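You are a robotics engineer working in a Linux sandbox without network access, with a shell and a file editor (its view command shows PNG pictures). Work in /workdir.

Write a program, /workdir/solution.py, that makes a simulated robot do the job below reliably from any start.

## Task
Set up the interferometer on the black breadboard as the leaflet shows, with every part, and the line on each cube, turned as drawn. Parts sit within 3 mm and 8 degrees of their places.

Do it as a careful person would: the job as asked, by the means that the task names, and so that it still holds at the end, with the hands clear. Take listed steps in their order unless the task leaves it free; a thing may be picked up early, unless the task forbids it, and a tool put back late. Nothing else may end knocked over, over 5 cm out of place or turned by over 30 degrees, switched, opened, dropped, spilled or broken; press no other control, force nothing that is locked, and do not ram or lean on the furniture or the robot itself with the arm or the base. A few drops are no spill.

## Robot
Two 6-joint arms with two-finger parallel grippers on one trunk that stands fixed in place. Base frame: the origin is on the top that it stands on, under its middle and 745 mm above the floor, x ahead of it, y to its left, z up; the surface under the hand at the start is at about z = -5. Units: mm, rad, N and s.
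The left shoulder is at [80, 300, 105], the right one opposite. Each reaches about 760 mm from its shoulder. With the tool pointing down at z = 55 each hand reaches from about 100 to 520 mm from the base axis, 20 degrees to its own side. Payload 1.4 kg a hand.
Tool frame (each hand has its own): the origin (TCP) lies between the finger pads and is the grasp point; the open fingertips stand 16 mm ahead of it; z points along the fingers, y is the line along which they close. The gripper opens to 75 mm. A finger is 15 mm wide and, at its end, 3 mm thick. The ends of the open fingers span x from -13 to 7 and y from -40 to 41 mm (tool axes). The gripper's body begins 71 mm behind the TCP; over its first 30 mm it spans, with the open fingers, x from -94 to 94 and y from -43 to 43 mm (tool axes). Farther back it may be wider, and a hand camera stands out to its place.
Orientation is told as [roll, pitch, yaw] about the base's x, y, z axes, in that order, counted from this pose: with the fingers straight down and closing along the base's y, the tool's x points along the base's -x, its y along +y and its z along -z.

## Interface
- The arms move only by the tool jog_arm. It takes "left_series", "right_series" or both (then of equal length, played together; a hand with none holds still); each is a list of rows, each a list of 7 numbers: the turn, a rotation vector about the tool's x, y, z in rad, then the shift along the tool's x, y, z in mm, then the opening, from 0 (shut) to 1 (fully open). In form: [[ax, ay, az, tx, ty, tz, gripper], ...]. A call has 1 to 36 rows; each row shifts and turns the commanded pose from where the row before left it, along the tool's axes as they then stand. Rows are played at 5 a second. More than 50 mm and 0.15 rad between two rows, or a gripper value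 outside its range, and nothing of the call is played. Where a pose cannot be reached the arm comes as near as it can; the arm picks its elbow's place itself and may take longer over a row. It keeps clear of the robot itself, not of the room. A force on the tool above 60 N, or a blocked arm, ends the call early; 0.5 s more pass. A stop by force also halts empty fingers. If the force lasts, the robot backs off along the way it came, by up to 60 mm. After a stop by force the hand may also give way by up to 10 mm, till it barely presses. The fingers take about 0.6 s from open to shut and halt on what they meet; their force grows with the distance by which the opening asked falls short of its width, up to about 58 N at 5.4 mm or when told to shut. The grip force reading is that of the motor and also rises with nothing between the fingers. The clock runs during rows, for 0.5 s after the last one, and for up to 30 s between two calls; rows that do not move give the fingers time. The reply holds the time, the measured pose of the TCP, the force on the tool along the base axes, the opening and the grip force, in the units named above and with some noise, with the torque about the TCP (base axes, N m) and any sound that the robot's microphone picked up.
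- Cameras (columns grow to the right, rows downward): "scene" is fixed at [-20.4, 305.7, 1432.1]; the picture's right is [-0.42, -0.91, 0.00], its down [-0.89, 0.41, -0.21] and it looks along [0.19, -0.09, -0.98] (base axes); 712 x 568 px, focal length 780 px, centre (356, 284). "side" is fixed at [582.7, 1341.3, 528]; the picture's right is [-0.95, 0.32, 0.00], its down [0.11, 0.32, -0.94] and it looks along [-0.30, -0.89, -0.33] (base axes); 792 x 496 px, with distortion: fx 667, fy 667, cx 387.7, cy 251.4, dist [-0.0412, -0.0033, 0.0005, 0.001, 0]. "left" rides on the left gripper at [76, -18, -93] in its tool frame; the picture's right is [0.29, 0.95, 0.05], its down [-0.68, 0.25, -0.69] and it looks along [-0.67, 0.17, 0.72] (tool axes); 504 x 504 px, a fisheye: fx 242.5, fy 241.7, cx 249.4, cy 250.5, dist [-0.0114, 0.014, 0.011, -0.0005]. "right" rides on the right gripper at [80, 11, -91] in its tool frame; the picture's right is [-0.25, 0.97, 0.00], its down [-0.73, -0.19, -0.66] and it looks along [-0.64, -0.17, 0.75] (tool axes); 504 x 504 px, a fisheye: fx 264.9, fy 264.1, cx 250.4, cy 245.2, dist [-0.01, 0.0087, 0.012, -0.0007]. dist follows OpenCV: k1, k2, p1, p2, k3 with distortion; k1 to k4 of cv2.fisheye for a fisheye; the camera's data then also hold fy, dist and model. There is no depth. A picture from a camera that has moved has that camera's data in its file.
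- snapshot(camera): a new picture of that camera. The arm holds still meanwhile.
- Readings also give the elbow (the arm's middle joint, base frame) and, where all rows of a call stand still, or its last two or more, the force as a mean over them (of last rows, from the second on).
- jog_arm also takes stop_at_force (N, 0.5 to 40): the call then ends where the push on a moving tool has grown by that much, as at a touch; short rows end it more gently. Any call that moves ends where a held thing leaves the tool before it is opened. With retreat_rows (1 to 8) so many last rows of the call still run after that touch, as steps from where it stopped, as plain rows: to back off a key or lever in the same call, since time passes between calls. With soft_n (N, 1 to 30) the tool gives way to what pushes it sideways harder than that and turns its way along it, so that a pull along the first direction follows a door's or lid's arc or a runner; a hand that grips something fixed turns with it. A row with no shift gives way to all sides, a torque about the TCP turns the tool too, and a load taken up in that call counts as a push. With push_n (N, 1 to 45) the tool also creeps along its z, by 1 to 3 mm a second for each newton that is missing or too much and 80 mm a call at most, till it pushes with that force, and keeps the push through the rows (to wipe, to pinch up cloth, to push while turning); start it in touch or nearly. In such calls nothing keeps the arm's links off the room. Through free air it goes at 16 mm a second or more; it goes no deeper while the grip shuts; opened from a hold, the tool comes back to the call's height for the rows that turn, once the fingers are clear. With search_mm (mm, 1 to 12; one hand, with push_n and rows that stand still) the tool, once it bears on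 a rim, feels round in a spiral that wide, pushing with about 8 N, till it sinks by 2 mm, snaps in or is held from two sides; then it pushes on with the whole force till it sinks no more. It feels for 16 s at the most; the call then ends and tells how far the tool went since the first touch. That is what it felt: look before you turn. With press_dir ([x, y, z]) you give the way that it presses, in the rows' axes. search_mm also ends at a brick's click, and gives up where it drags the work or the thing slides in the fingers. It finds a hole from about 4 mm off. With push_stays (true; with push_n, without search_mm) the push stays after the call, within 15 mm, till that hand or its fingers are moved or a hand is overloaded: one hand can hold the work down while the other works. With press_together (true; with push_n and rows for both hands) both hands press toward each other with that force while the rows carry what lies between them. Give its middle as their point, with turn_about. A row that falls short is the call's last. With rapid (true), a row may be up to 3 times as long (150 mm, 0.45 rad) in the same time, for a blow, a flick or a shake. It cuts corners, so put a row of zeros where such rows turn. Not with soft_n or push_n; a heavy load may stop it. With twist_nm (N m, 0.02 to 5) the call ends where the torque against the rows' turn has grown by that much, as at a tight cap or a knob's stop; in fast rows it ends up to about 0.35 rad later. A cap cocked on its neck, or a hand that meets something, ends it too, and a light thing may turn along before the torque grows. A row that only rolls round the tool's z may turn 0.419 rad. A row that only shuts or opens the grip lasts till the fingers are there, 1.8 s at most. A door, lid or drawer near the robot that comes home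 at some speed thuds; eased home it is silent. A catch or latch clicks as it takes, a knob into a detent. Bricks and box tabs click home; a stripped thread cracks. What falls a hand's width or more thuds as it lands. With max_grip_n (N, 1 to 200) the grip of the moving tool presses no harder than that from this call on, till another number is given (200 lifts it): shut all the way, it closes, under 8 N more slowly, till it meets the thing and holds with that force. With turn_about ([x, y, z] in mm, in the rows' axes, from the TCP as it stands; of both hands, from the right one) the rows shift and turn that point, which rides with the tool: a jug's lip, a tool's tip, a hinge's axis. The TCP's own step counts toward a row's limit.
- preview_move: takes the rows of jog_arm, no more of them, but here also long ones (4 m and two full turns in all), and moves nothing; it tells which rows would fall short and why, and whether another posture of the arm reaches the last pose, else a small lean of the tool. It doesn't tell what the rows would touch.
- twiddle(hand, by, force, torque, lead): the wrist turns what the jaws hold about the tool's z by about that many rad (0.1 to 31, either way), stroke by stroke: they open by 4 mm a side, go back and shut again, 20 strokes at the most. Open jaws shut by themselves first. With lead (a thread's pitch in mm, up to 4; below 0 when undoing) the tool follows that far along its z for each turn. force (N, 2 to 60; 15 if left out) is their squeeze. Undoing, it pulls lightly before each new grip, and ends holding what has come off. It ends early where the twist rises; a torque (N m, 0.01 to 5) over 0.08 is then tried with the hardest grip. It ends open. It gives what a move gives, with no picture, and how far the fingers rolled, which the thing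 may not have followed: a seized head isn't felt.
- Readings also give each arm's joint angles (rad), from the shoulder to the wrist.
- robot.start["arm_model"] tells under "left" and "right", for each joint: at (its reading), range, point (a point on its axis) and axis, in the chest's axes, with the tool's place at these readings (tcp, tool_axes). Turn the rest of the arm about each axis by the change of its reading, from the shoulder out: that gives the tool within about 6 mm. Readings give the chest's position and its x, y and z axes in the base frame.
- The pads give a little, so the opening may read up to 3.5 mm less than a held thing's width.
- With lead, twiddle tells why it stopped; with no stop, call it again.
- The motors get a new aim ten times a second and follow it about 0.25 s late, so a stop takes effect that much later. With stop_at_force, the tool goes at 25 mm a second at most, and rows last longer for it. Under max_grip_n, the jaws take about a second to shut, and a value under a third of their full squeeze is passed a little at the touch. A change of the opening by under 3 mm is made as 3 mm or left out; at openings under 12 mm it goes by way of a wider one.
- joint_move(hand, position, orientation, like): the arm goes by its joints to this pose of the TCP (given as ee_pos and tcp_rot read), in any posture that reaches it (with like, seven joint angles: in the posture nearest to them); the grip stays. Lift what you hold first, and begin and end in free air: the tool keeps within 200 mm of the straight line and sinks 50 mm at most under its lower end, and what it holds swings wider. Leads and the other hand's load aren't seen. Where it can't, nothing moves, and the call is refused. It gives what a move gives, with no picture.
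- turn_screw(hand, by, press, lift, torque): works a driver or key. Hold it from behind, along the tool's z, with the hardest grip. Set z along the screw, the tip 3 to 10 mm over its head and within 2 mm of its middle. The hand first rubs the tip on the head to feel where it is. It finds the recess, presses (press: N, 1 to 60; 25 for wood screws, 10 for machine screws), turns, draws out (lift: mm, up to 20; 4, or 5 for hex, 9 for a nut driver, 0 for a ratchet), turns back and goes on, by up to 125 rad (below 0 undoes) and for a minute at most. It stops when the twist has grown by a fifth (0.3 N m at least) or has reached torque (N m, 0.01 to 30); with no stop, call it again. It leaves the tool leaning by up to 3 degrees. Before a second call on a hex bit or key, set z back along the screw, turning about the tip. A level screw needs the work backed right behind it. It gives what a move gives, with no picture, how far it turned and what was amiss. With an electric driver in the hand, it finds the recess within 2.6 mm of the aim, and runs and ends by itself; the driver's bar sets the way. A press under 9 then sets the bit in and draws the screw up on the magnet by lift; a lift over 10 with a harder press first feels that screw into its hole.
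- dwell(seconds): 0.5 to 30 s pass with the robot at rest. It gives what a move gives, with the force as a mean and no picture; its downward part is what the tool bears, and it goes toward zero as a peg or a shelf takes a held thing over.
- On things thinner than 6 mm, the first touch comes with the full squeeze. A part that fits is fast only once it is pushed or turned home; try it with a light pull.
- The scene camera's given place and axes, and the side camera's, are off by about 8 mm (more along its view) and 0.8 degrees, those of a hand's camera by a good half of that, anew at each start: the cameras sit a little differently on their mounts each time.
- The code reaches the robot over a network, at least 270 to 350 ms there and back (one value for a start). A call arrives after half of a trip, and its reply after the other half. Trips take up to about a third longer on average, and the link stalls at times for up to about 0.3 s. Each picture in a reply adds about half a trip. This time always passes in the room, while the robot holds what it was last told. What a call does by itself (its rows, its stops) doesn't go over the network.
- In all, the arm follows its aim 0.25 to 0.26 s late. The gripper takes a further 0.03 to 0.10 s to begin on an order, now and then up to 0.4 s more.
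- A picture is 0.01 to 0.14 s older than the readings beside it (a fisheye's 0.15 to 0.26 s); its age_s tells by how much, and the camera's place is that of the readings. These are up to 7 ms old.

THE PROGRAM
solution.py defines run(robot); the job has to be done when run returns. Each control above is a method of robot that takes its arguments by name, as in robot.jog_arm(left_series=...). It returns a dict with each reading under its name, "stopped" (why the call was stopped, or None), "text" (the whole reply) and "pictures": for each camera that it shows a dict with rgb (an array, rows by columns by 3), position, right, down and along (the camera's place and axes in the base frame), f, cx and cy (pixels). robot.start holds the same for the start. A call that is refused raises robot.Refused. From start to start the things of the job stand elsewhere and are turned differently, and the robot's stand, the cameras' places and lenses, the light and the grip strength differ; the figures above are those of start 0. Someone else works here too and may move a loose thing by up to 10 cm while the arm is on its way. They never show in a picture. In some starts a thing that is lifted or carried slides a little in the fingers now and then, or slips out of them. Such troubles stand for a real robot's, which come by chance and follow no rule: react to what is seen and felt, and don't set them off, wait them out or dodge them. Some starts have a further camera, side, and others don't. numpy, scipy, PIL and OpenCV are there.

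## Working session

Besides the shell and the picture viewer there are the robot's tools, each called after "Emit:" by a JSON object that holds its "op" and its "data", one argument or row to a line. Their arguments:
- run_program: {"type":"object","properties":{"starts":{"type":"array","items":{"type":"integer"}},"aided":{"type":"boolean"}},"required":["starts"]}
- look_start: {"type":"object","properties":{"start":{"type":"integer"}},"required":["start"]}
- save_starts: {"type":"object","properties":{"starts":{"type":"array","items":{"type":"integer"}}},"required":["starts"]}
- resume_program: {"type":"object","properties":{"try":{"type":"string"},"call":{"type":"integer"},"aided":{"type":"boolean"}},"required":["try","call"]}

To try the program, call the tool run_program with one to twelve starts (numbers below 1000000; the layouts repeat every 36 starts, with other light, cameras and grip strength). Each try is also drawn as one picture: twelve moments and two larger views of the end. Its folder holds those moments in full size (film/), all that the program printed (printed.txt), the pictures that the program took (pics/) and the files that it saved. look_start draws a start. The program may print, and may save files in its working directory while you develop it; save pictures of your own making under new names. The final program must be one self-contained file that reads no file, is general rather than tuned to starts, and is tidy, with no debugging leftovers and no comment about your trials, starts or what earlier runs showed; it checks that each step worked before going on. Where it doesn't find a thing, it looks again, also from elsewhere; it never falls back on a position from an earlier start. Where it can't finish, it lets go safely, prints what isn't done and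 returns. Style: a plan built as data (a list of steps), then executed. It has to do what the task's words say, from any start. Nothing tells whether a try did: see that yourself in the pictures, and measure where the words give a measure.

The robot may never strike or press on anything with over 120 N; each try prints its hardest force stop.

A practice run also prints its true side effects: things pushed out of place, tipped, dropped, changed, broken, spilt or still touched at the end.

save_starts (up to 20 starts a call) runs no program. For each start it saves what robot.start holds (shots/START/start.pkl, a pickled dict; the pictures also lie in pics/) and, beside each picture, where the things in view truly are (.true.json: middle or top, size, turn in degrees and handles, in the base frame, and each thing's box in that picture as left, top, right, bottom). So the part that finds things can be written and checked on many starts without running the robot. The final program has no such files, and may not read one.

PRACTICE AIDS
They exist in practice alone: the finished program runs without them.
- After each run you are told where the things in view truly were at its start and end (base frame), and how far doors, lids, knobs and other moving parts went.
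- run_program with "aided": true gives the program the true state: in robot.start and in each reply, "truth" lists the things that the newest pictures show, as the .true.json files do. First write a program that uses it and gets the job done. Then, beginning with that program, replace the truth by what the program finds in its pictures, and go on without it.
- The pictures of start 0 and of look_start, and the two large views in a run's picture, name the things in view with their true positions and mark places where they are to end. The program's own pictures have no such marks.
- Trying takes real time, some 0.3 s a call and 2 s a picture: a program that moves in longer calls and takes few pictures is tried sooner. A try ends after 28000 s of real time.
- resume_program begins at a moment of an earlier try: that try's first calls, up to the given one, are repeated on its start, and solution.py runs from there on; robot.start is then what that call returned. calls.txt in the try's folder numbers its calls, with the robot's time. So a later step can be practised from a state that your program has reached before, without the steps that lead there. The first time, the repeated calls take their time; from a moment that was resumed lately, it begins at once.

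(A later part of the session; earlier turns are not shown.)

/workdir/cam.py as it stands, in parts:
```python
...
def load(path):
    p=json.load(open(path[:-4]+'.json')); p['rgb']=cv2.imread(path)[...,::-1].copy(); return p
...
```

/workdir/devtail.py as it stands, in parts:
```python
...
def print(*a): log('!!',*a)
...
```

```bash
cd /workdir && cat src/i_bench.py src/j_route.py
```

```text
# ---------------------------------------------------------------- the bench

HOLDER_TOP, HOLDER_FLOOR = 38, 4
HOLDER = Shape(pillar((0, HOLDER_TOP), 12.5, "black"), box(10, (-21, -12), (22, 32), "black"))
HOLDERS = [(-150, -75), (-87.5, -75), (-25, -75), (100, -75), (-25, 12.5), (37.5, 12.5), (100, 12.5),
           (162.5, 12.5), (100, 75)]
# The match from which a part counts as found, and the outline match from which it is still there.
FOUND, THERE = 0.3, 0.25
# How far a stand lifts the parts that come in one.
STAND_FLOORS = {"screen": 4, "plate": 5}


def spread_out(points, count):
    """Indices of some of the points, as far from each other as can be."""
    chosen = [norm(points - points.mean(0), axis=1).argmin()]
    while len(chosen) < min(count, len(points)):
        chosen.append(norm(points[:, None] - points[chosen], axis=2).min(1).argmax())
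    return chosen


class Part:
    def __init__(self, kind, pose):
        self.kind, self.pose = kind, pose


class Bench:
    """The arms, the board and the things around them, as far as they have been measured."""

    def __init__(self, robot):
        self.robot = robot
        self.arms = [Arm(robot, hand) for hand in ("left", "right")]
        self.scene_pose = camera_pose(robot.start["pictures"]["scene"])
        self.overviews = [View(robot.start["pictures"]["scene"], self.scene_pose)]
        self.views, self.parts = [], []
        self.board, self.size, self.table, self.backdrop = None, 1.0, 0.0, None

    def overview(self):
        view = View(self.robot.snapshot(camera="scene")["pictures"]["scene"], self.scene_pose)
        self.views, self.overviews = [view], [self.overviews[0], view]
        return view

    def fold_arms(self):
        for arm in self.arms:
            arm.asked_opening = FULL_OPENING
            arm.follow(eased(np.array([arm.angles, np.r_[arm.angles[0], arm.rest[1:]], arm.rest])))

    def park(self, room, but=None):
        for arm in self.arms:
            if arm is not but and np.abs(arm.angles - arm.rest).max() > 0.1:
                arm.travel(room, arm.rest)

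    def visit(self, arm, q):
        """Bring the open hand to a viewpoint, if it has a way there."""
        self.park(self.blind_room, but=arm)
        arm.asked_opening = FULL_OPENING
        try:
            arm.travel(self.blind_room, q)
        except NoWay:
            return False
        return True

    def on_board(self, T):
        return rescaled(inv(self.board) @ T, 1 / self.size)

    def drift(self, view):
        """The small motion from where the arm reckons its view to be to where the board's holes put it."""
        seen = sight_board_closely(view, self.on_board(view.T), 4)
        if not seen:
            return np.eye(4)
        return fuse(view.T, ARM_NOISE, self.board @ rescaled(seen.camera, self.size), seen.spread) @ inv(view.T)

    def set_board(self, board, size):
        self.board, self.size = board, size
        self.table = board[2, 3] - BOARD_THICK * size
        self.backdrop = backdrop(self.overviews, board, size, self.table)
        self.blind_room = Room(self.table, [np.maximum(heights, PART_HEIGHT + 10) for heights in self.backdrop])

    def room(self, without=None):
        """The obstacles, less the one part that the hand is to touch."""
        things = [(HOLDER, self.board @ shift(x * self.size, y * self.size)) for x, y in HOLDERS]
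        things += [(part.kind.shape, part.pose) for part in self.parts if part is not without]
        maps = [heights.copy() for heights in self.backdrop]
        if without:
            own = norm(CELLS[..., :2] - np.float32(self.middle(without)[:2]), axis=-1) < 32
            for heights in maps[1:]:
                heights[own] = maps[0][own]
        return Room(self.table, maps, [apply(T, self.size * outline) for shape, T in things for outline in shape.outlines])

    def middle(self, part):
        return apply(part.pose, self.size * part.kind.shape.middle)

    def find_board(self):
        """Find the board roughly; returns how the scene camera sees it."""
        for _ in range(3):
            view = self.overview()
            for board, size in find_board(view):
                sighting = sight_board(view, rescaled(inv(board) @ view.T, 1 / size))
                if sighting:
                    self.set_board(board, size)
                    return sighting
        raise Trouble("the breadboard isn't in sight")

    def board_viewpoints(self, arm, count):
        """Joint angles, unlike each other, from which the hand's camera sees many holes well."""
        holes = apply(self.board, on_plane(grid(range(-7, 8), range(-3, 4))) * PITCH * self.size)
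        shown, offsets = arm.would_see(arm.viewpoints, holes)
        q = arm.viewpoints[np.sum(shown & (np.sum(offsets ** 2, 2) < -480 * offsets[..., 2]), 1) >= 22]
        q = q[arm.risk(self.blind_room, q) == 0]
        return sorted(q[spread_out(q, count)], key=lambda angles: angles[5]) if len(q) >= count else []

    def calibrate(self):
        """Measure the board and the errors of the arms and cameras. An arm that can't see it stays idle."""
        from_above = self.find_board()
        taken = []
        for arm in self.arms:
            for q in self.board_viewpoints(arm, 14):
                if self.visit(arm, q):
                    view = arm.look()
                    taken.append((arm, arm.angles, view, sight_board(view, self.on_board(view.T))))
        sightings = [(arm.hand, q, seen) for arm, q, _, seen in taken if seen]
        self.arms = [arm for arm in self.arms if sum(hand == arm.hand for hand, _, _ in sightings) >= 7]
        if not self.arms:
            raise Trouble("the hands' cameras don't make out the breadboard")
        board, size, misfit = calibrate({arm.hand: arm.model for arm in self.arms}, sightings, self.board, self.size)
        if misfit > 4:
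            raise Trouble("the arms' readings don't agree with their pictures")
        self.scene_pose = fuse(self.scene_pose, SCENE_NOISE, board @ rescaled(from_above.camera, size), from_above.spread)
        for view in self.overviews:
            view.T = self.scene_pose
        for arm, q, view, _ in taken:
            view.T = arm.model.tool(q) @ arm.model.mount
            self.views += [view] if arm in self.arms else []
        self.set_board(board, size)

    @cached_property
    def work_area(self):
        """The cells on the table that an arm can reach."""
        table = cv2.morphologyEx(np.uint8(self.backdrop[1] == 0), cv2.MORPH_CLOSE, disc(130),
                                 borderType=cv2.BORDER_REPLICATE)
        reach = np.min([norm(CELLS[..., :2] - arm.foot[:2, 3], axis=-1) for arm in self.arms], 0)
        return (((cv2.dilate(table, disc(60)) > 0) | (reach < 200)) & (reach < 700)
                & (self.backdrop[0] < 2 * BOARD_THICK))

    def survey(self, points, times, least):
        """Take close pictures until no further one would show at least so many points that lack some."""
        shown, offsets = (np.concatenate(c) for c in zip(*[arm.would_see(arm.viewpoints, points) for arm in self.arms]))
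        owners = [(arm, q) for arm in self.arms for q in arm.viewpoints]
        worth, directions = shown * ramp(norm(offsets, axis=2), 440, 230), unit(offsets)
        lacking, chosen = np.full(len(points), times), []

        def count(seen, direction):
            lacking[seen] -= 1
            worth[(np.einsum("vpk,pk->vp", directions, direction) > 0.93) & seen] = 0

        for view in self.views:
            offset = points - view.T[:3, 3]
            count(view.shows(points) & (norm(offset, axis=1) < 400), np.float32(unit(offset)))
        for _ in range(400):
            gains = worth @ np.float32(lacking > 0)
            best = gains.argmax()
            if gains[best] < least or len(chosen) >= 24:
                break
            arm, q = owners[best]
            if arm.risk(self.blind_room, q, hand_points(FULL_OPENING, arm.model.mount)) == 0:
                chosen.append((arm, q))
                count(worth[best] > 0.2, directions[best])
            worth[best] = 0
        for arm, q in sorted(chosen, key=lambda entry: (entry[0].side, -entry[0].side * entry[1][0])):
            if self.visit(arm, q):
                view = arm.look()
                self.views.append(view.at(self.drift(view) @ view.T))

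    def places(self, cells):
        """Points on the table, or on the board where that lies."""
        return CELLS[cells] + np.outer(self.table + self.backdrop[0][cells], EZ)

    def standing(self, kind, cells):
        """Scored parts of a kind that may stand on these cells."""
        places = self.places(cells) + EZ * self.size * STAND_FLOORS.get(kind.name, 0)
        for place in scan(kind, self.size, self.views, places, 6):
            views = nearest_views(self.views, place + EZ * self.size * kind.mark.centre[2], 6)
            score, T = fit_standing(kind, self.size, views, place, 4)
            yield score * min(1, 0.25 + len(views) / 4), Part(kind, T)

    def lumps(self, kind, cells):
        """Points over these cells where the mark of such a part may be, apart from those of known parts."""
        places = self.places(cells)
        places = places[np.unique(places[:, :2] // 5, axis=0, return_index=True)[1]]
        points = np.float32(places[:, None] + grid([0], [0], range(3, 100, 5))).reshape(-1, 3)
        known = [apply(part.pose, self.size * np.array(part.kind.mark.centre)) for part in self.parts if part.kind is kind]
        return [point for point in find_blobs(kind.mark.paint, self.size * kind.mark.radius, self.views, points, 10)
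                if all(norm(point - mark) > 15 for mark in known)]

    def admit(self, score, part):
        """Add a part that was seen well enough, is missing, and doesn't overlap a known one."""
        skin = apply(part.pose, self.size * part.kind.shape.skin)
        overlaps = [np.mean(other.kind.shape.distance(apply(inv(other.pose), skin) / self.size) < 1) > 0.45
                    or norm(self.middle(part) - self.middle(other)) < 15 for other in self.parts]
        log("admit", part.kind.name, score, self.middle(part), lean_of(part.pose) / DEG, any(overlaps)) if score > 0.25 else 0
        if score > FOUND and part.kind in self.missing() and not any(overlaps):
            self.parts.append(part)

    def take_stock(self, cells):
        found = [entry for kind in self.missing() for entry in self.standing(kind, cells)]
        for score, part in sorted(found, key=lambda entry: -entry[0]):
            self.admit(score, part)

    def missing(self):
        return [kind for kind in KINDS.values() if sum(part.kind is kind for part in self.parts) < kind.count]

    def spots(self, cells):
        """A few points that stand for whatever is on these cells."""
        places = self.places(cells)
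        tiles = np.unique(places[:, :2] // 45, axis=0, return_inverse=True)[1].ravel()
        return np.reshape([places[tiles == tile].mean(0) for tile in np.unique(tiles)], (-1, 3)) + 40 * EZ

    def find_parts(self):
        covered = self.work_area & (self.backdrop[1] > self.backdrop[0])
        self.survey(self.spots(covered), 2, 2.5)
        self.take_stock(ndimage.binary_dilation(covered, iterations=4))
        self.search(self.work_area)

    def search(self, cells):
        """Look closely at whatever may be a missing part on these cells, standing or fallen."""
        if self.missing():
            self.survey(np.reshape([p for kind in self.missing() for p in self.lumps(kind, cells)], (-1, 3)), 3, 0.3)
            self.take_stock(cells)
        for kind in self.missing():
            for place in self.lumps(kind, cells):
                views = nearest_views(self.views, place, 4)
                if len(views) > 2 and kind in self.missing():
                    score, T = fit_tumbled(kind, self.size, views, place)
                    self.admit(score - 0.03, Part(kind, T))

    def look_again(self, lost=None):
        """Measure anew wherever the overview has changed, and seek the parts that have left their places."""
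        self.park(self.room(without=lost))
        changes = self.overviews[-1].changes(self.overview())
        self.set_board(self.board, self.size)
        cells = self.work_area & np.any([sample(changes, self.views[0].project(CELLS + np.float32(EZ * (self.table + z)))) > 0.5
                                         for z in (5, 35, 70)], 0)
        doubted = [part for part in self.parts if part is lost
                   or cells[norm(CELLS[..., :2] - np.float32(self.middle(part)[:2]), axis=-1) < 20].any()]
        self.survey(np.vstack([self.spots(cells & (self.backdrop[1] > 0)), *map(self.middle, doubted)]), 2, 0.4)
        for part in doubted:
            views = nearest_views(self.views, apply(part.pose, self.size * np.array(part.kind.mark.centre)), 4)
            part.pose = fit_near(part.kind, self.size, views, part.pose, 3)
            log("confirm", part.kind.name, [match(part.kind.shape, self.size, part.pose, views)[0] * 10, 10 * outline_match(part.kind.shape, self.size, part.pose, views), len(views)], self.on_board(part.pose))
            if outline_match(part.kind.shape, self.size, part.pose, views) < THERE:
                self.parts.remove(part)
        self.search(ndimage.binary_dilation(cells, iterations=4))
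        if self.missing():
            self.find_parts()

    def free_berths(self, part, room):
        """Where a part may wait for another grip: in a free holder, or on an open stretch of table."""
        berths = []
        if "steel" in part.kind.shape.paints:
            for x, y in HOLDERS:
                T = self.board @ pose(at=self.size * np.array([x, y, HOLDER_FLOOR]))
                if all(norm((other.pose - T)[:2, 3]) > 20 for other in self.parts if other is not part):
                    berths.append(Berth(T, self.size * (HOLDER_TOP - HOLDER_FLOOR), 3))
        clear = CELL * cv2.distanceTransform(np.uint8((room.maps[..., 1] == 0) & self.work_area), cv2.DIST_L2, 3)
        places, clear = self.places(clear > 28), clear[clear > 28]
        reach = np.array([norm(places[:, :2] - arm.foot[:2, 3], axis=1) for arm in self.arms])
        merit = np.minimum(clear, 70) - 0.1 * np.abs(reach - 330).sum(0)
        for _ in range(30):
            best = merit.argmax()
            if merit[best] > -np.inf:
                berths.append(Berth(pose(at=places[best]), 0, 2 if part.kind.name == "cube" else 6 + 100 / clear[best]))
                merit[norm(places - places[best], axis=1) < 50] = -np.inf
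        return berths


# ---------------------------------------------------------------- choosing grips and ways

# The gap between each open finger and a part, its straight lift, and how high it waits over a berth's rim.
FINGER_GAP, LIFT, HOVER = 8, 42, 14
# A place to put a part: its pose there, how deep it sinks in, and the price of all that must follow.
Berth = namedtuple("Berth", "pose depth price")
# An arm with its tool's pose in a part's frame, the part's width there, and the price of the whole way.
Grip = namedtuple("Grip", "arm tool width price")


def grips_of(kind, size):
    """Tool poses in a part's frame, with the part's width and a price for each."""
    tools, widths, prices = [], [], []
    for pinch in kind.pinches:
        yaw, lean, back = (grid((0, 180), range(-90, 91, 6), (2, 8, 13)) * (DEG, DEG, 1)).T
        tools.append(upright(size * np.array(pinch.centre), yaw + (pinch.axis == "x") * np.pi / 2)
                     @ POINT_DOWN @ spin(EY, lean) @ shift(z=-back))
        widths.append(np.full(len(yaw), size * pinch.width))
        prices.append(pinch.price + (lean + 0.2) ** 2 + 3 * np.maximum(lean, 0) + (back / 8) ** 5)
    return [np.concatenate(column) for column in (tools, widths, prices)]


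def reach_prices(arm, room, tools, widths, lifts):
    """The price of having the opened hand at these tool poses and lifting it; infinite if it can't."""
    q = arm.model.angles(tools)
    spare = np.minimum(joint_room(q), joint_room(arm.model.angles(shift(z=lifts) @ tools)))
    prices = np.full(spare.shape, np.inf)
    for width in np.unique(widths):
        hand = hand_points(width + 2 * FINGER_GAP, arm.model.mount)
        chosen = np.flatnonzero((spare > 0.03) & (widths == width))
        for batch in (chosen[i:i + 2000] for i in range(0, len(chosen), 2000)):
            prices.flat[batch] = arm.risk(room, q.reshape(-1, 6)[batch], hand) + 0.1 / spare.flat[batch]
    return np.where(prices < Room.BLOCKED, prices, np.inf)


class Route:
    """The cheapest ways of a part to its seat: straight, or by berths where it is gripped anew."""

    def __init__(self, bench, part, seat):
        self.bench, self.part, self.arms, self.room = bench, part, bench.arms, bench.room(without=part)
        self.tools, self.widths, self.prices = grips_of(part.kind, bench.size)
        self.taking = np.array([reach_prices(arm, self.room, part.pose @ self.tools, self.widths, LIFT)
                                for arm in self.arms])
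        self.seats = [seat._replace(pose=seat.pose @ spin(EZ, yaw)) for yaw in np.arange(0, 6.28, part.kind.period)]
        self.weigh(self.seats)
        if np.min(self.taking + self.held) > np.min(self.taking + self.prices) + 5:
            self.allow_detours()

    def allow_detours(self):
        kind, free = self.part.kind, self.bench.free_berths(self.part, self.room)
        berths = self.seats + [berth._replace(pose=berth.pose @ turn) for turn in standing_turns(kind, 30) for berth in free]
        if lean_of(self.part.pose) > 0.3:
            berths += [Berth(berth.pose @ spin(EZ, yaw * DEG) @ T, 0, berth.price + 4) for T in kind.shape.lying_poses
                       for yaw in range(0, 360, 30) for berth in [berth for berth in free if not berth.depth][:12]]
        self.weigh(berths)

    def weigh(self, berths):
        """Price the rest of the way from each of these berths, and from each arm's hold by each grip."""
        poses, depths, prices = (np.array(column) for column in zip(*berths))
        reach = np.array([reach_prices(arm, self.room, poses[:, None] @ self.tools, self.widths, depths[:, None] + HOVER)
                          for arm in self.arms])
        self.berths, self.onward = berths, np.where(prices > 0, np.inf, 0)
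        for _ in range(4):
            self.held = self.prices + np.min(reach + self.onward[:, None], 1)
            self.onward = np.where(prices > 0, prices + np.min(reach + self.held[:, None], (0, 2)), 0)

    def best_grips(self):
        """The grips for the part where it is now: the cheapest first, and no two nearly alike."""
        prices, grips = self.taking + self.held, []
        while prices.min() < np.inf:
            arm, best = np.unravel_index(prices.argmin(), prices.shape)
            grips.append(Grip(self.arms[arm], self.tools[best], self.widths[best], prices.min()))
            prices[arm, max(best - 8, 0):best + 9] = np.inf
        return grips

    def best_berths(self, grip, tool):
        """The berths for the part, the cheapest first, when a grip has come out with the tool at this pose."""
        poses, depths, _ = (np.array(column) for column in zip(*self.berths))
        prices = np.minimum(self.onward, 500) + np.minimum(*[
            reach_prices(grip.arm, self.room, poses @ T, grip.width, depths + HOVER) for T in (grip.tool, tool)])
        return [self.berths[i] for i in np.argsort(prices) if prices[i] < np.inf]
```

```bash
cd /workdir && cat src/k_carry.py src/l_plan.py t54.py dev.py
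```

```text
# ---------------------------------------------------------------- carrying a part

GRIP_FORCE = 45
# Where a part is aimed in each try to get it in: away from the camera, and sideways.
AIMS = [(0, 0), (-1.2, 0), (1.2, 0), (-3, 0), (3, 0), (0, 1.2), (0, -1.2), (-4.8, 0), (4.8, 0), (0, 0),
        (-2, 0), (2, 0), (-6.5, 0), (6.5, 0)]


def down_of(tool):
    """The turn about the tool's y from its z to the way that things slide between its fingers."""
    return np.arctan2(-tool[2, 0], -tool[2, 2])


class Carry:
    """One part is taken by one hand and put into a berth."""

    def __init__(self, bench, route, grip):
        self.bench, self.route, self.part, self.size = bench, route, route.part, bench.size
        self.grip, self.arm, self.tool, self.width = grip, grip.arm, grip.tool, grip.width
        self.kind, self.name = self.part.kind, self.part.kind.name
        self.down = down_of(self.part.pose @ self.tool)

    @property
    def held(self):
        """The part's pose while it is in the hand."""
        return self.arm.tool @ inv(self.tool)

    def locate(self, view, reach):
        """Measure the part where it is believed to be."""
        T = fit_near(self.kind, self.size, [view], self.part.pose, reach)
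        log("look", outline_match(self.kind.shape, self.size, T, [view]), inv(self.part.pose) @ T)
        if outline_match(self.kind.shape, self.size, T, [view]) < THERE:
            raise Lost(f"the {self.name} isn't where it was expected")
        self.part.pose = T

    def approach(self):
        """Bring the open hand over the part; tells whether it had a way there."""
        arm, room = self.arm, self.bench.room()
        self.bench.park(room, but=arm)
        goal = arm.model.angles(self.part.pose @ self.tool)
        arm.asked_opening = min(self.width + 2 * FINGER_GAP, FULL_OPENING)
        try:
            arm.travel(room, arm.raised(goal, 55), onward=[goal])
        except NoWay:
            return False
        return True

    def take(self):
        arm, part = self.arm, self.part
        self.locate(arm.look(), 6)
        goal = part.pose @ self.tool
        above = shift(z=LIFT) @ goal
        arm.follow([*arm.straight(arm.tool, above, 8), *arm.straight(above, goal, 4)])
        if norm((inv(goal) @ arm.tool)[:3, 3] / (2, 0.8, 2)) > 1:
            arm.trim(0.7)
            arm.come_down(np.zeros(3), goal[:3, 3], 0.8)
        arm.set_opening(0, max_grip_n=GRIP_FORCE)
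        log("closed", arm.opening - self.width, inv(goal) @ arm.tool)
        if not max(self.width - 4.5, 1) < arm.opening < self.width + 2.5:
            raise Lost(f"the fingers didn't close on the {self.name}")
        self.tool = inv(part.pose) @ arm.tool @ shift(y=(inv(arm.tool) @ goal)[1, 3])
        arm.glide(shift(z=LIFT) @ arm.tool)
        self.check_hold(1)

    def check_grip(self):
        if self.arm.opening < max(self.width - 5, 1):
            raise Lost(f"the {self.name} has slipped out of the fingers")

    def check_hold(self, leeway):
        """Measure how the part sits in the fingers; returns the view."""
        arm = self.arm
        self.check_grip()
        view, down = arm.look(holding=True), down_of(arm.tool)
        downs = np.linspace(down, self.down, 1 + int(abs(down - self.down) / 0.3))
        T = fit_held(self.kind, self.size, view.at(arm.model.mount), inv(self.tool), downs, leeway)
        log("held", [10 * outline_match(self.kind.shape, self.size, x, [view.at(arm.model.mount)]) for x in (inv(self.tool), T)], T @ self.tool, (arm.tool @ T - self.held)[:3, 3])
        self.tool, self.down = inv(T), down
        arm.load = apply(T, self.size * np.vstack(self.kind.shape.outlines)[::3])
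        return view

    def hover(self, berth, aim):
        """Bring the part over the berth and measure it there; returns the target as the arm reckons it."""
        arm, over = self.arm, shift(z=berth.depth + HOVER) @ berth.pose
        if norm((self.held - over)[:3, 3]) > 15 or norm(turn_of(inv(self.held) @ over)) > 0.2:
            arm.travel(self.route.room, arm.model.angles(over @ self.tool), [arm.model.angles(berth.pose @ self.tool)])
        view = self.check_hold(0.1)
        away = unit((over - view.T)[:3, 3] * (1, 1, 0))
        return pose(at=aim @ np.array([away, np.cross(EZ, away)])) @ inv(self.bench.drift(view)) @ berth.pose

    def insert(self, target, rim):
        """Lower the part's foot past the rim to the target; tells whether it went all the way."""
        arm, foot, place = self.arm, inv(self.tool)[:3, 3], target[:3, 3].copy()
        arm.glide(shift(z=rim + 11) @ target @ self.tool)
        arm.come_down(foot, place + (rim + 2.5) * EZ, 0.45 if rim else 3)
        log("over", (self.held - target)[:3, 3] - rim * EZ, turn_of(self.held @ inv(target)) / DEG)
        for height in np.unique(np.maximum([rim - 7, rim - 15, -3], -3))[::-1]:
            arm.glide(arm.bringing(foot, place + height * EZ), 2)
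            offset = self.held[:3, 3] - place
            log("lower", height, offset)
            if offset[2] > max(height + 4.5, 0.38 * rim, rim - 12) or norm(offset[:2]) > 5:
                return not rim
            place[:2] += offset[:2]
        return True

    def put(self, berth):
        """Try to get the part into a berth; tells whether it is in."""
        for aim in AIMS:
            target = self.hover(berth, aim)
            if self.insert(target, berth.depth):
                return True
            log("MISS")
            self.arm.relax()
            self.arm.glide(shift(z=berth.depth + HOVER - (self.held - target)[2, 3]) @ self.arm.tool)
        return False

    def deliver(self):
        """Put the part into the best berth that takes it."""
        refused = []
        for _ in range(6):
            berths = [berth for berth in self.route.best_berths(self.grip, self.tool)
                      if all(norm((berth.pose - other.pose)[:3, 3]) > 1 for other in refused)]
            for berth in berths[:1]:
                log("berth", berth.price, berth.depth)
                try:
                    if self.put(berth):
                        self.part.pose = berth.pose
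                        return
                except Trouble as trouble:
                    self.check_grip()
                    print(f"While carrying the {self.name}: {trouble}.")
                refused.append(berth)
            self.route.allow_detours()
        raise Lost(f"there is no place to put the {self.name}")

    def let_go(self):
        arm = self.arm
        arm.relax()
        arm.set_opening(self.width + 2 * FINGER_GAP)
        arm.load = np.zeros((0, 3))
        if arm.tool[2, 3] < self.bench.table + PART_HEIGHT + 20:
            arm.follow(eased(np.array([arm.raised(arm.angles, height) for height in (0, 17, 34, 50)]), 0.2))

    def complete(self):
        """With the hand over the part: take it, deliver it and see that it stays."""
        try:
            self.take()
            self.deliver()
        finally:
            self.let_go()
        view = self.arm.look()
        self.locate(view.at(self.bench.drift(view) @ view.T), 3)


# ---------------------------------------------------------------- the job

# A part's place on the board and its turn, in degrees, in the leaflet's plan; and the part that carries it.
Step = namedtuple("Step", "name x y turn base", defaults=[None])
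PLAN = [
    Step("platform", -25, -75, 0),
    Step("platform", 100, 12.5, 0),
    Step("plate holder", 37.5, 12.5, 0),
    Step("trap", 100, 75, -90),
    Step("mirror", -25, 12.5, -45),
    Step("screen", 162.5, 12.5, 0),
    Step("mirror", 100, -75, 135),
    Step("lens", -87.5, -75, 0),
    Step("laser", -150, -75, 0),
    Step("plate", 37.5, 12.5, 0, "plate holder"),
    Step("cube", 100, 12.5, 0, "platform"),
    Step("cube", -25, -75, 0, "platform"),
]
# The heights over the board of floor and rim of what takes a part.
SOCKETS = {None: (HOLDER_FLOOR, HOLDER_TOP), "platform": (61.3, 67), "plate holder": (54, 64.9)}
# How far from its seat, in mm and rad, a part may be measured; and how often a step is tried.
SEATED_WITHIN, TURNED_WITHIN, TRIES = 2.5, 5 * DEG, 7


class Job:
    """Works through the plan, judging each step by where the parts are measured to be."""

    def __init__(self, robot):
        self.bench = Bench(robot)
        self.tries, self.setbacks = Counter(), Counter()

    def seat(self, step):
        """The berth that a step fills; None while the part that is to carry it is missing."""
        bench = self.bench
        T = bench.board @ upright(bench.size * np.array([step.x, step.y, 0]), step.turn * DEG)
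        if step.base:
            base = self.seated(Step(step.base, step.x, step.y, 0))
            if not base:
                return None
            T = T @ spin(EZ, wrap(yaw_of(base.pose) - yaw_of(T), base.kind.period))
        floor, rim = bench.size * np.array(SOCKETS[step.base])
        return Berth(T @ shift(z=floor), rim - floor, 0)

    def seated(self, step):
        """The part that sits as this step asks, if any."""
        for part in self.bench.parts:
            if part.kind.name == step.name and self.seat(step):
                gap = inv(self.seat(step).pose) @ part.pose
                centre = self.bench.size * np.array(part.kind.mark.centre)
                turn = max(lean_of(gap), abs(wrap(yaw_of(gap), part.kind.period)))
                if norm(apply(gap, centre) - centre) < SEATED_WITHIN and turn < TURNED_WITHIN:
                    return part
        return None

    def loose(self, step):
        """The parts that could serve for a step."""
        used = [self.seated(other) for other in PLAN if other.name == step.name]
        return [part for part in self.bench.parts if part.kind.name == step.name and part not in used]

    def urgency(self, part):
        """From 0 to 1: how much a part near the holders is in danger of being walled in."""
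        return ramp(norm(self.bench.on_board(part.pose)[:2, 3] - HOLDERS, axis=1).min(), 85, 0)

    def next_step(self):
        """The first open step, unless another is urgent; all posts come before what they carry."""
        steps = [step for step in PLAN if self.tries[step] < TRIES and self.seat(step) and not self.seated(step)]
        return min(steps, default=None, key=lambda step: (
            bool(step.base), self.setbacks[step], -max(map(self.urgency, self.loose(step)), default=0)))

    def begin_carry(self, step):
        """Bring a hand over a part for this step, by the cheapest route that it can start on."""
        routes = [Route(self.bench, part, self.seat(step)) for part in self.loose(step)]
        choices = [(grip.price - 20 * self.urgency(route.part), route, grip) for route in routes for grip in route.best_grips()]
        for _, route, grip in sorted(choices, key=lambda choice: choice[0])[:12]:
            carry = Carry(self.bench, route, grip)
            log("==", step.name, grip.arm.hand, grip.price, grip.width, np.arctan2(grip.tool[2, 0], -grip.tool[2, 2]) / DEG, grip.tool[2, 3], route.part.pose[:3, 3])
            if carry.approach():
                return carry
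        raise NoWay(f"no hand can get at a {step.name}")

    def attempt(self, step):
        """Carry a part to this step's seat, or to a berth on the way there."""
        self.tries[step] += 1
        carry = None
        try:
            carry = self.begin_carry(step)
            carry.complete()
        except Trouble as trouble:
            print(f"Setback: {trouble}.")
            self.setbacks[step] += not carry
            if carry or self.bench.missing() or not isinstance(trouble, NoWay):
                self.bench.look_again(carry and carry.part)

    def work(self):
        self.bench.fold_arms()
        self.bench.calibrate()
        self.bench.find_parts()
        while self.next_step():
            while step := self.next_step():
                self.attempt(step)
            self.bench.look_again()


def run(robot):
    job = Job(robot)
    try:
        job.work()
    except (Trouble, robot.Refused) as trouble:
        print(f"Giving up: {trouble}.")
    undone = [f"the {step.name} at ({step.x}, {step.y})" for step in PLAN if not job.seated(step)]
    print("Not done: " + ", ".join(undone) + "." if undone else "All parts are seated as drawn.")
# drops: can the planner recover?
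from t20 import *
def f(st):
    rng=np.random.default_rng(st)
    b=bench(st);out=[];J=Job.__new__(Job);J.bench=b;J.tries=Counter();J.setbacks=Counter()
    while step:=J.next_step():
        J.tries[step]+=9;p=J.loose(step)
        if not p: continue
        p=p[0];seat=J.seat(step);room=b.room(without=p);P0=p.pose
        for _ in range(200):
            s=rng.uniform();at=P0[:3,3]*s+(1-s)*seat.pose[:3,3]+rng.normal(0,35,3)
            h=sample(b.backdrop[0],to_cells(at[None]),cv2.INTER_NEAREST)[0];at[2]=b.table+h
            T=upright(at,rng.uniform(0,6.28))@rng.choice(p.kind.shape.lying_poses)
            pts=apply(T,b.size*np.vstack(p.kind.shape.outlines));H=sample(room.maps,to_cells(pts),cv2.INTER_NEAREST)
            if h<15 and H[:,0].max()<h+2 and np.mean(H[:,1]>h+4)<.1: break
        else: continue
        p.pose=T;t=time.time();r=Route(b,p,seat);G=r.best_grips()
        o=dict(st=st,k=step.name,T=T,board=h>0,take=r.taking.min(),held=r.held.min(),price=np.inf,t=time.time()-t,how='')
        if G:
            g=G[0];be=r.best_berths(g,g.tool)[0];o.update(price=g.price,how='seat' if be.price==0 else 'holder' if be.depth else 'stand' if lean_of(be.pose)<.1 else 'lie')
        out.append(o);p.pose=seat.pose
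    return out
if __name__=='__main__':
    R=sum(Pool(2).map(f,[int(a) for a in sys.argv[1:]] or [0,2,3,4,5,6,7,8,14,27,30,32],1),[]);pickle.dump(R,open('b/drops.pkl','wb'))
    for k in KINDS: print(k.ljust(12),' '.join(('B' if o['board'] else '')+(f"{o['price']:.0f}{o['how'][:2]}" if o['how'] else 'NOtake' if o['take']==np.inf else 'NO') for o in R if o['k']==k))
    print(np.mean([o['t'] for o in R]),np.mean([o['price']<np.inf for o in R]))
from lib import *
import cam,tab,pickle,time
np.set_printoptions(precision=2,suppress=True,linewidth=190)
def rpose(r,h): return pose(Rotation.from_euler('xyz',r[h+'_tcp_rot']).as_rotvec(),r[h+'_ee_pos'])@POINT_DOWN
FOOT={'left':[60,300,105],'right':[60,-300,105]}
def mk(run):
    st=pickle.load(open(f'runs/{run}/log.pkl','rb'))[0][2]
    return {h:ArmModel(FOOT[h],inv(rpose(st,h))@camera_pose(st['pictures'][h])) for h in FOOT}
def picq(M,p): return backward(inv(pose(at=FOOT[p['name']]))@camera_pose(p)@inv(M[p['name']].given_mount))
NAME={'diode laser':'laser','expander lens':'lens','steering mirror':'mirror','beam trap':'trap','cube platform':'platform','phase plate holder':'plate holder','fringe screen':'screen','beam splitter cube':'cube','phase plate':'plate'}
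def wviews(st):
    V,B,s,E,MT=pickle.load(open(f'w{st}.pkl','rb'))
    return [View(p,T,[apply(inv(MT[p['name']]),h) for h in hand_hulls(75)] if p['name']!='scene' else ()) for p,T in V],B,s
def overlay(v,shape,s,T,n=300,w=None,txt='',others=()):
    c=apply(T,shape.middle*s);w=w or 2.3*shape.radius
    z=unit(c-v.T[:3,3]);x=unit(np.cross(z,EZ));y=np.cross(z,x);g=(np.arange(n)-n/2+.5)*w/n
    im=sample(v.rgb,v.project(c+g[None,:,None]*x+g[:,None,None]*y),cv2.INTER_CUBIC).copy()
    for (sh,TT),col in zip([(shape,T),*others],[(255,0,255),(0,255,255),(255,255,0)]*9):
      P=visible_features(sh,s,TT,v)[0];P=P[v.shows(P)]-v.T[:3,3];P=P/(P@z)[:,None]*norm(c-v.T[:3,3])
      for p in P: cv2.circle(im,(int((p@x*n/w+n/2-.5)*8),int((p@y*n/w+n/2-.5)*8)),7,col,-1,cv2.LINE_AA,3)
    return cam.label(im,txt)
class Still:
    Refused=Exception
    def __init__(s,st): s.start=pickle.load(open(f'shots/{st}/start.pkl','rb'))
    def snapshot(s,camera): return s.start
class Replay:
    class Refused(Exception): pass
    def __init__(s,run):
        s.log=pickle.load(open(f'/workdir/runs/{run}/log.pkl','rb'));s.start=s.log[0][2];s.i=0
    def __getattr__(s,n):
        if n.startswith('__'): raise AttributeError(n)
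        def f(**k):
            s.i+=1;m,kk,r=s.log[s.i];assert m==n,(s.i,m,n);return r
        return f
class Fake:
    """kinematic stand-in: no friction, pictures of the start"""
    Refused=Exception
    def __init__(s,st):
        s.start=pickle.load(open(f'shots/{st}/start.pkl','rb'));s.T={h:rpose(s.start,h) for h in FOOT};s.n=0;s.rows=0
    def snapshot(s,camera): return s.start
    def jog_arm(s,**k):
        r={'stopped':None,'text':''};s.n+=1
        for h in FOOT:
            for row in k.get(h+'_series',[]):
                assert norm(row[:3])<=.15 and norm(row[3:6])<=50;s.T[h]=s.T[h]@nudge(np.array(row[:6]));r[h+'_opening']=row[6]*75.5;s.rows+=1
            T=s.T[h];q=backward(inv(pose(at=FOOT[h]))@T);g=1 if h=='left' else -1
            r[h+'_ee_pos']=T[:3,3];r[h+'_tcp_rot']=Rotation.from_matrix((T@POINT_DOWN)[:3,:3]).as_euler('xyz');r[h+'_joint angles']=[-g*q[0],q[1],0,q[2]+np.pi/2,q[3],g*q[4]+np.pi/2,-g*q[5]]
        return r
```

```bash
cd /workdir && cat t20.py t47.py vw.py recorder.py; ls runs | tail -22; grep -n -B3 -A12 'slipped\|left the tool' runs/016_start3/log.txt | head -50
```

```text
# planner on all layouts from truth
from dev import *
from multiprocessing import Pool
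import sys
def bench(st):
    b=Bench(Still(st));T=tab.truth(st)
    B=pickle.load(open('boards.pkl','rb'))[st]
    s=np.mean([t['size'][2]/88 for t in T if t['name']=='steering mirror']);z=np.median([t['foot_top_z'][0] for t in T])
    board=upright(B[0][:3,3],yaw_of(B[0]));board[2,3]=z+12*s
    import os
    if os.path.exists(f'runs/009_start{st}'):
        L=pickle.load(open(f'runs/009_start{st}/log.pkl','rb'));p=[r['pictures']['scene'] for n,k,r in L if 'scene' in r.get('pictures',{})][1];b.overviews.append(View(p,camera_pose(p)))
    b.set_board(board,s)
    v=b.overviews[0]
    # clear what the arms hide, then draw the true clutter
    ob=apply(inv(board),CELLS)/s
    for h in b.backdrop[1:]:
        m=(ob[...,1]<200)&(CELLS[...,0]>-30)&(np.abs(CELLS[...,1])<850);h[m]=b.backdrop[0][m]
    for t in T:
        k=NAME.get(t['name'])
        if k:
            P=upright([*t['centre'][:2],t['foot_top_z'][0]],(t['yaw']-(0 if k in('laser','cube') else 90))*DEG);m=KINDS[k].shape.middle*[1,1,0]
            b.parts.append(Part(KINDS[k],P@pose(at=-m*s)))
        elif t['name']!='leaflet':
            for h in b.backdrop[1:]: raise_to(h,apply(upright(t['centre'],t['yaw']*DEG),grid((-.5,.5),(-.5,.5),[0])*t['size']),t['size'][2])
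    return b
def f(st):
    b=bench(st);out=[];t0=time.time();J=Job.__new__(Job);J.bench=b;J.tries=Counter();J.setbacks=Counter()
    while step:=J.next_step():
        J.tries[step]+=1;k=step.name;used=[J.seated(o) for o in PLAN]
        R=[Route(b,p,J.seat(step)) for p in b.parts if p.kind.name==k and p not in used]
        C=sorted([(r,g) for r in R for g in r.best_grips()],key=lambda c:c[1].price)
        if not C:
            J.setbacks[step]+=1;J.tries[step]+=3;out.append(f'{k} NO '+' '.join(f'{r.part.pose[:3,3].round()} take {r.taking.min():.0f} held {r.held.min():.0f}' for r in R));continue
        r,g=C[0];be=r.best_berths(g,g.tool)[0];r.part.pose=be.pose;tool=g.tool
        if be.price>0 or g.price>7: out.append(f'{k[:2]+k[-2:]} {g.price:.0f} {g.arm.hand[0].upper()}{"y" if abs(tool[1,1])>.5 else "x"}{np.arctan2(tool[2,0],-tool[2,2])/DEG:.0f}'+('' if be.price==0 else 'h' if be.depth else 'T'))
    return f'{st} {time.time()-t0:.0f}s '+'|'.join(out)
if __name__=='__main__': print('\n'.join(Pool(2).map(f,[int(a) for a in sys.argv[1:]] or [s for s in range(36) if s!=1],1)))
import pickle,sys,numpy as np
L=pickle.load(open(f'runs/{sys.argv[1]}/log.pkl','rb'));names=sys.argv[2].split(',');lo,hi=int(sys.argv[3]),int(sys.argv[4])
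seen=[]
for i,(n,k,r) in enumerate(L[:hi]):
    for t in r.get('truth',[]):
        if any(x in t['name'] for x in names):
            c=np.r_[t['centre'],t['tilt']/3]
            if all(m!=t['name'] or np.linalg.norm(c-p)>6 for m,p in seen):
                seen.append((t['name'],c))
                if i>=lo: print(i,n,t['name'],t['centre'],t['yaw'],t['tilt'],r.get('t'))
from tr import *
import sys
def crops(run,idx,n=300,w=110):
    L=pickle.load(open(f'runs/{run}/log.pkl','rb'));D=pickle.load(open(f'runs/{run}/dump.pkl','rb'));ims=[]
    for d in D['dump']:
        if d['i'] in idx:
            j,T,cov=d['views'][0];p=list(L[j][2]['pictures'].values())[0];v=View(p,T,cov)
            t=[(t['yaw'],t['tilt']) for t in L[j][2].get('truth',[]) if NAME.get(t['name'])==d['kind']]
            ims.append(overlay(v,KINDS[d['kind']].shape,d['size'],d['fit'] if d['f']!='fit_tumbled' else d['fit'][1],n,w,f"{j} {t}"))
    return ims
if __name__=='__main__':
    ims=[]
    for a in sys.argv[1:]:
        r,i=a.split(':');ims+=crops(r,[int(x) for x in i.split(',')],330)
    cam.sheet(ims,4)
import pickle
class Rec:
    def __init__(s,robot):
        s.r=robot;s.start=robot.start;s.Refused=robot.Refused;s.log=[('start',{},robot.start)]
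    def __getattr__(s,n):
        def f(**k):
            r=getattr(s.r,n)(**k);s.log.append((n,k,r));return r
        return f
    def save(s): pickle.dump(s.log,open('log.pkl','wb'))
010_start8
011_start0
012_start0
012_start32
013_start0
013_start32
014_start0
015_start0
016_start0
016_start21
016_start3
016_start7
017_start2
017_start21
017_start4
017_start5
017_start6
017_start9
018_start2
018_start21
018_start4
018_start6
44-233 closed -0.79 [-0.1 0.8 -0.0 1.7 0.1 1.1]
45-235 held [4.9 6.2] [0.5 -1.1 -0.0 -0.5 -0.2 0.9] [0.5 -2.1 -0.6]
46-235 berth 0.00 35.93
47:239 !! Setback: the platform has slipped out of the fingers.
48-271 confirm platform [5.0 4.9 3.0] [0.0 0.0 1.0 -24.9 -75.3 3.8]
49-271 confirm cube [6.9 6.6 4.0] [0.0 0.0 125.1 324.1 28.8 -12.0]
50-271 confirm lens [0.2 1.0 4.0] [-0.0 -0.0 -134.3 317.5 -120.6 -12.0]
51-271 confirm platform [1.4 0.3 4.0] [0.0 0.0 111.0 302.8 -38.0 -12.4]
52-284 admit platform 0.37 [209.6 -145.5 45.4] 0.00 1.00
53-284 admit platform 0.26 [19.9 -676.8 32.7] 0.00 0.00
54-284 admit lens 0.43 [149.0 -584.8 4.6] 91.34 0.00
55-284 admit platform 0.30 [205.8 -423.0 79.5] 175.72 0.00
56-284 admit platform 0.26 [166.5 -486.7 64.5] 148.27 0.00
57-340 admit platform 0.28 [-105.2 98.7 32.7] 0.00 0.00
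58-340 admit platform 0.28 [-105.2 98.7 32.7] 0.00 0.00
59-340 admit platform 0.28 [209.7 -145.5 45.4] 0.00 1.00
```

```bash
cd /workdir && python3 t47.py 016_start3 platform,lens 230 345; python3 - <<'E'
import pickle,cam
L=pickle.load(open('runs/016_start3/log.pkl','rb'))
for i in range(233,243): print(i,L[i][0],{k:(len(v) if hasattr(v,'__len__') else v) for k,v in L[i][1].items()},L[i][2].get('t'),L[i][2].get('stopped'),L[i][2].get('right_ee_pos'),L[i][2]['text'][-150:].replace('\n',' ') if L[i][2].get('stopped') else '')
print([i for i,(n,k,r) in enumerate(L) if 'scene' in r.get('pictures',{})])
E
cat cam.py | head -60
```

```text
234 jog_arm cube platform [267.0, -482.0, 71.0] -146.0 1 422.8
237 jog_arm cube platform [169.0, -503.0, 19.0] -63.0 87 425.5
238 jog_arm expander lens [156.0, -582.0, 3.0] -20.0 92 426.9
238 jog_arm cube platform [165.0, -506.0, 9.0] 36.0 77 426.9
233 jog_arm {'right_series': 3, 'max_grip_n': 45} 419.9 None [268.5, -485.6, 59.2] 
234 jog_arm {'right_series': 10} 422.8 None [268.4, -483.0, 100.9] 
235 snapshot {'camera': 5} None None None 
236 preview_move {'right_series': 16} None None None 
237 jog_arm {'right_series': 16} 425.5 stopped in row 5 (right hand): the held thing left the tool; the commanded pose is now the measured one [285.9, -459.5, 198.8] , 0.0, 0.0], [0.0, 1.0, 0.0], [0.0, 0.0, 1.0]] stopped in row 5 (right hand): the held thing left the tool; the commanded pose is now the measured one
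238 jog_arm {'right_series': 3} 426.9 None [285.4, -460.1, 198.8] 
239 jog_arm {'right_series': 3} 428.7 None [285.5, -459.9, 198.8] 
240 preview_move {'right_series': 10} None None None 
241 jog_arm {'right_series': 11} 432.1 None [35.1, -584.0, 305.5] 
242 snapshot {'camera': 5} None None None 
[0, 3, 242, 1104]
import numpy as np, cv2, json, pickle
def load(path):
    p=json.load(open(path[:-4]+'.json')); p['rgb']=cv2.imread(path)[...,::-1].copy(); return p
def camR(p): return np.array([p['right'],p['down'],p['along']]).T
def proj(p,X):
    c=(np.asarray(X,float)-np.array(p['position']))@camR(p)
    fy=p.get('fy',p['f'])
    if p.get('model')=='fisheye':
        r=np.hypot(c[...,0],c[...,1])+1e-9;t=np.arctan2(r,c[...,2]);k=p['dist'];t2=t*t
        d=t*(1+t2*(k[0]+t2*(k[1]+t2*(k[2]+t2*k[3]))))/r
        x,y=c[...,0]*d,c[...,1]*d
    else:
        x,y=c[...,0]/c[...,2],c[...,1]/c[...,2]
        if 'dist' in p:
            k=p['dist'];r2=x*x+y*y;g=1+r2*(k[0]+r2*(k[1]+r2*k[4]))
            x,y=x*g+2*k[2]*x*y+k[3]*(r2+2*x*x),y*g+k[2]*(r2+2*y*y)+2*k[3]*x*y
    return np.stack([p['f']*x+p['cx'],fy*y+p['cy']],-1)
def lookat(p,X,w=110,n=440,up=(0,0,1)):
    X=np.array(X,float);z=X-np.array(p['position']);z/=np.linalg.norm(z);x=np.cross(z,up);x/=np.linalg.norm(x);y=np.cross(z,x)
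    g=(np.arange(n)-n/2+.5)*w/n
    P=X+g[None,:,None]*x+g[:,None,None]*y
    return cv2.remap(p['rgb'],proj(p,P).astype(np.float32),None,cv2.INTER_CUBIC)
def ortho(p,z,x0=-100,x1=750,y0=-750,y1=950,mm=1.):
    xs=np.arange(x1,x0,-mm);ys=np.arange(y1,y0,-mm)
    P=np.stack(np.broadcast_arrays(xs[:,None],ys[None,:],z),-1)
    return cv2.remap(p['rgb'],proj(p,P).astype(np.float32),None,cv2.INTER_CUBIC)
def sheet(ims,cols,name='v/a.png'):
    h=max(i.shape[0] for i in ims);w=max(i.shape[1] for i in ims)
    rows=-(-len(ims)//cols);o=np.zeros((rows*h,cols*w,3),np.uint8)
    for k,i in enumerate(ims): o[k//cols*h:k//cols*h+i.shape[0],k%cols*w:k%cols*w+i.shape[1]]=i
    cv2.imwrite(name,o[...,::-1])
def label(im,t):
    im=np.ascontiguousarray(im);cv2.putText(im,str(t),(3,14),0,.45,(255,255,0),1,cv2.LINE_AA);return im
def views(run):
    out=[];last=None
    for n,k,r in pickle.load(open(f'runs/{run}/log.pkl','rb')):
        if 'left_ee_pos' in r: last=r
        if n=='snapshot':
            p=dict(r['pictures'][k['camera']]);p['name']=k['camera'];p['read']=last;p['truth']=r.get('truth');out.append(p)
    return out
def plot(series,title='',w=300,h=220,line=False):
    im=np.full((h,w,3),255,np.uint8);X=np.concatenate([s[0] for s in series]);Y=np.concatenate([s[1] for s in series])
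    x0,x1,y0,y1=X.min(),X.max()+1e-9,Y.min(),Y.max()+1e-9
    f=lambda x,y:(int(40+(x-x0)/(x1-x0)*(w-50)),int(h-20-(y-y0)/(y1-y0)*(h-40)))
    cv2.line(im,f(x0,0),f(x1,0),(200,200,200));cv2.line(im,f(0,y0),f(0,y1),(200,200,200))
    for (x,y),c in zip(series,[(0,0,220),(220,0,0),(0,150,0),(0,0,0),(200,120,0),(160,0,160)]*9):
        P=[f(a,b) for a,b in zip(x,y)]
        for p in P: cv2.circle(im,p,2,c,-1)
        if line: cv2.polylines(im,[np.int32(P)],False,c)
    for t,p in ((f'{y0:.2f}',(0,h-20)),(f'{y1:.2f}',(0,22)),(f'{x0:.2f}',(35,h-4)),(f'{x1:.2f}',(w-45,h-4)),(title,(70,12))): cv2.putText(im,t,p,0,.38,(0,0,0),1,cv2.LINE_AA)
    return im
```

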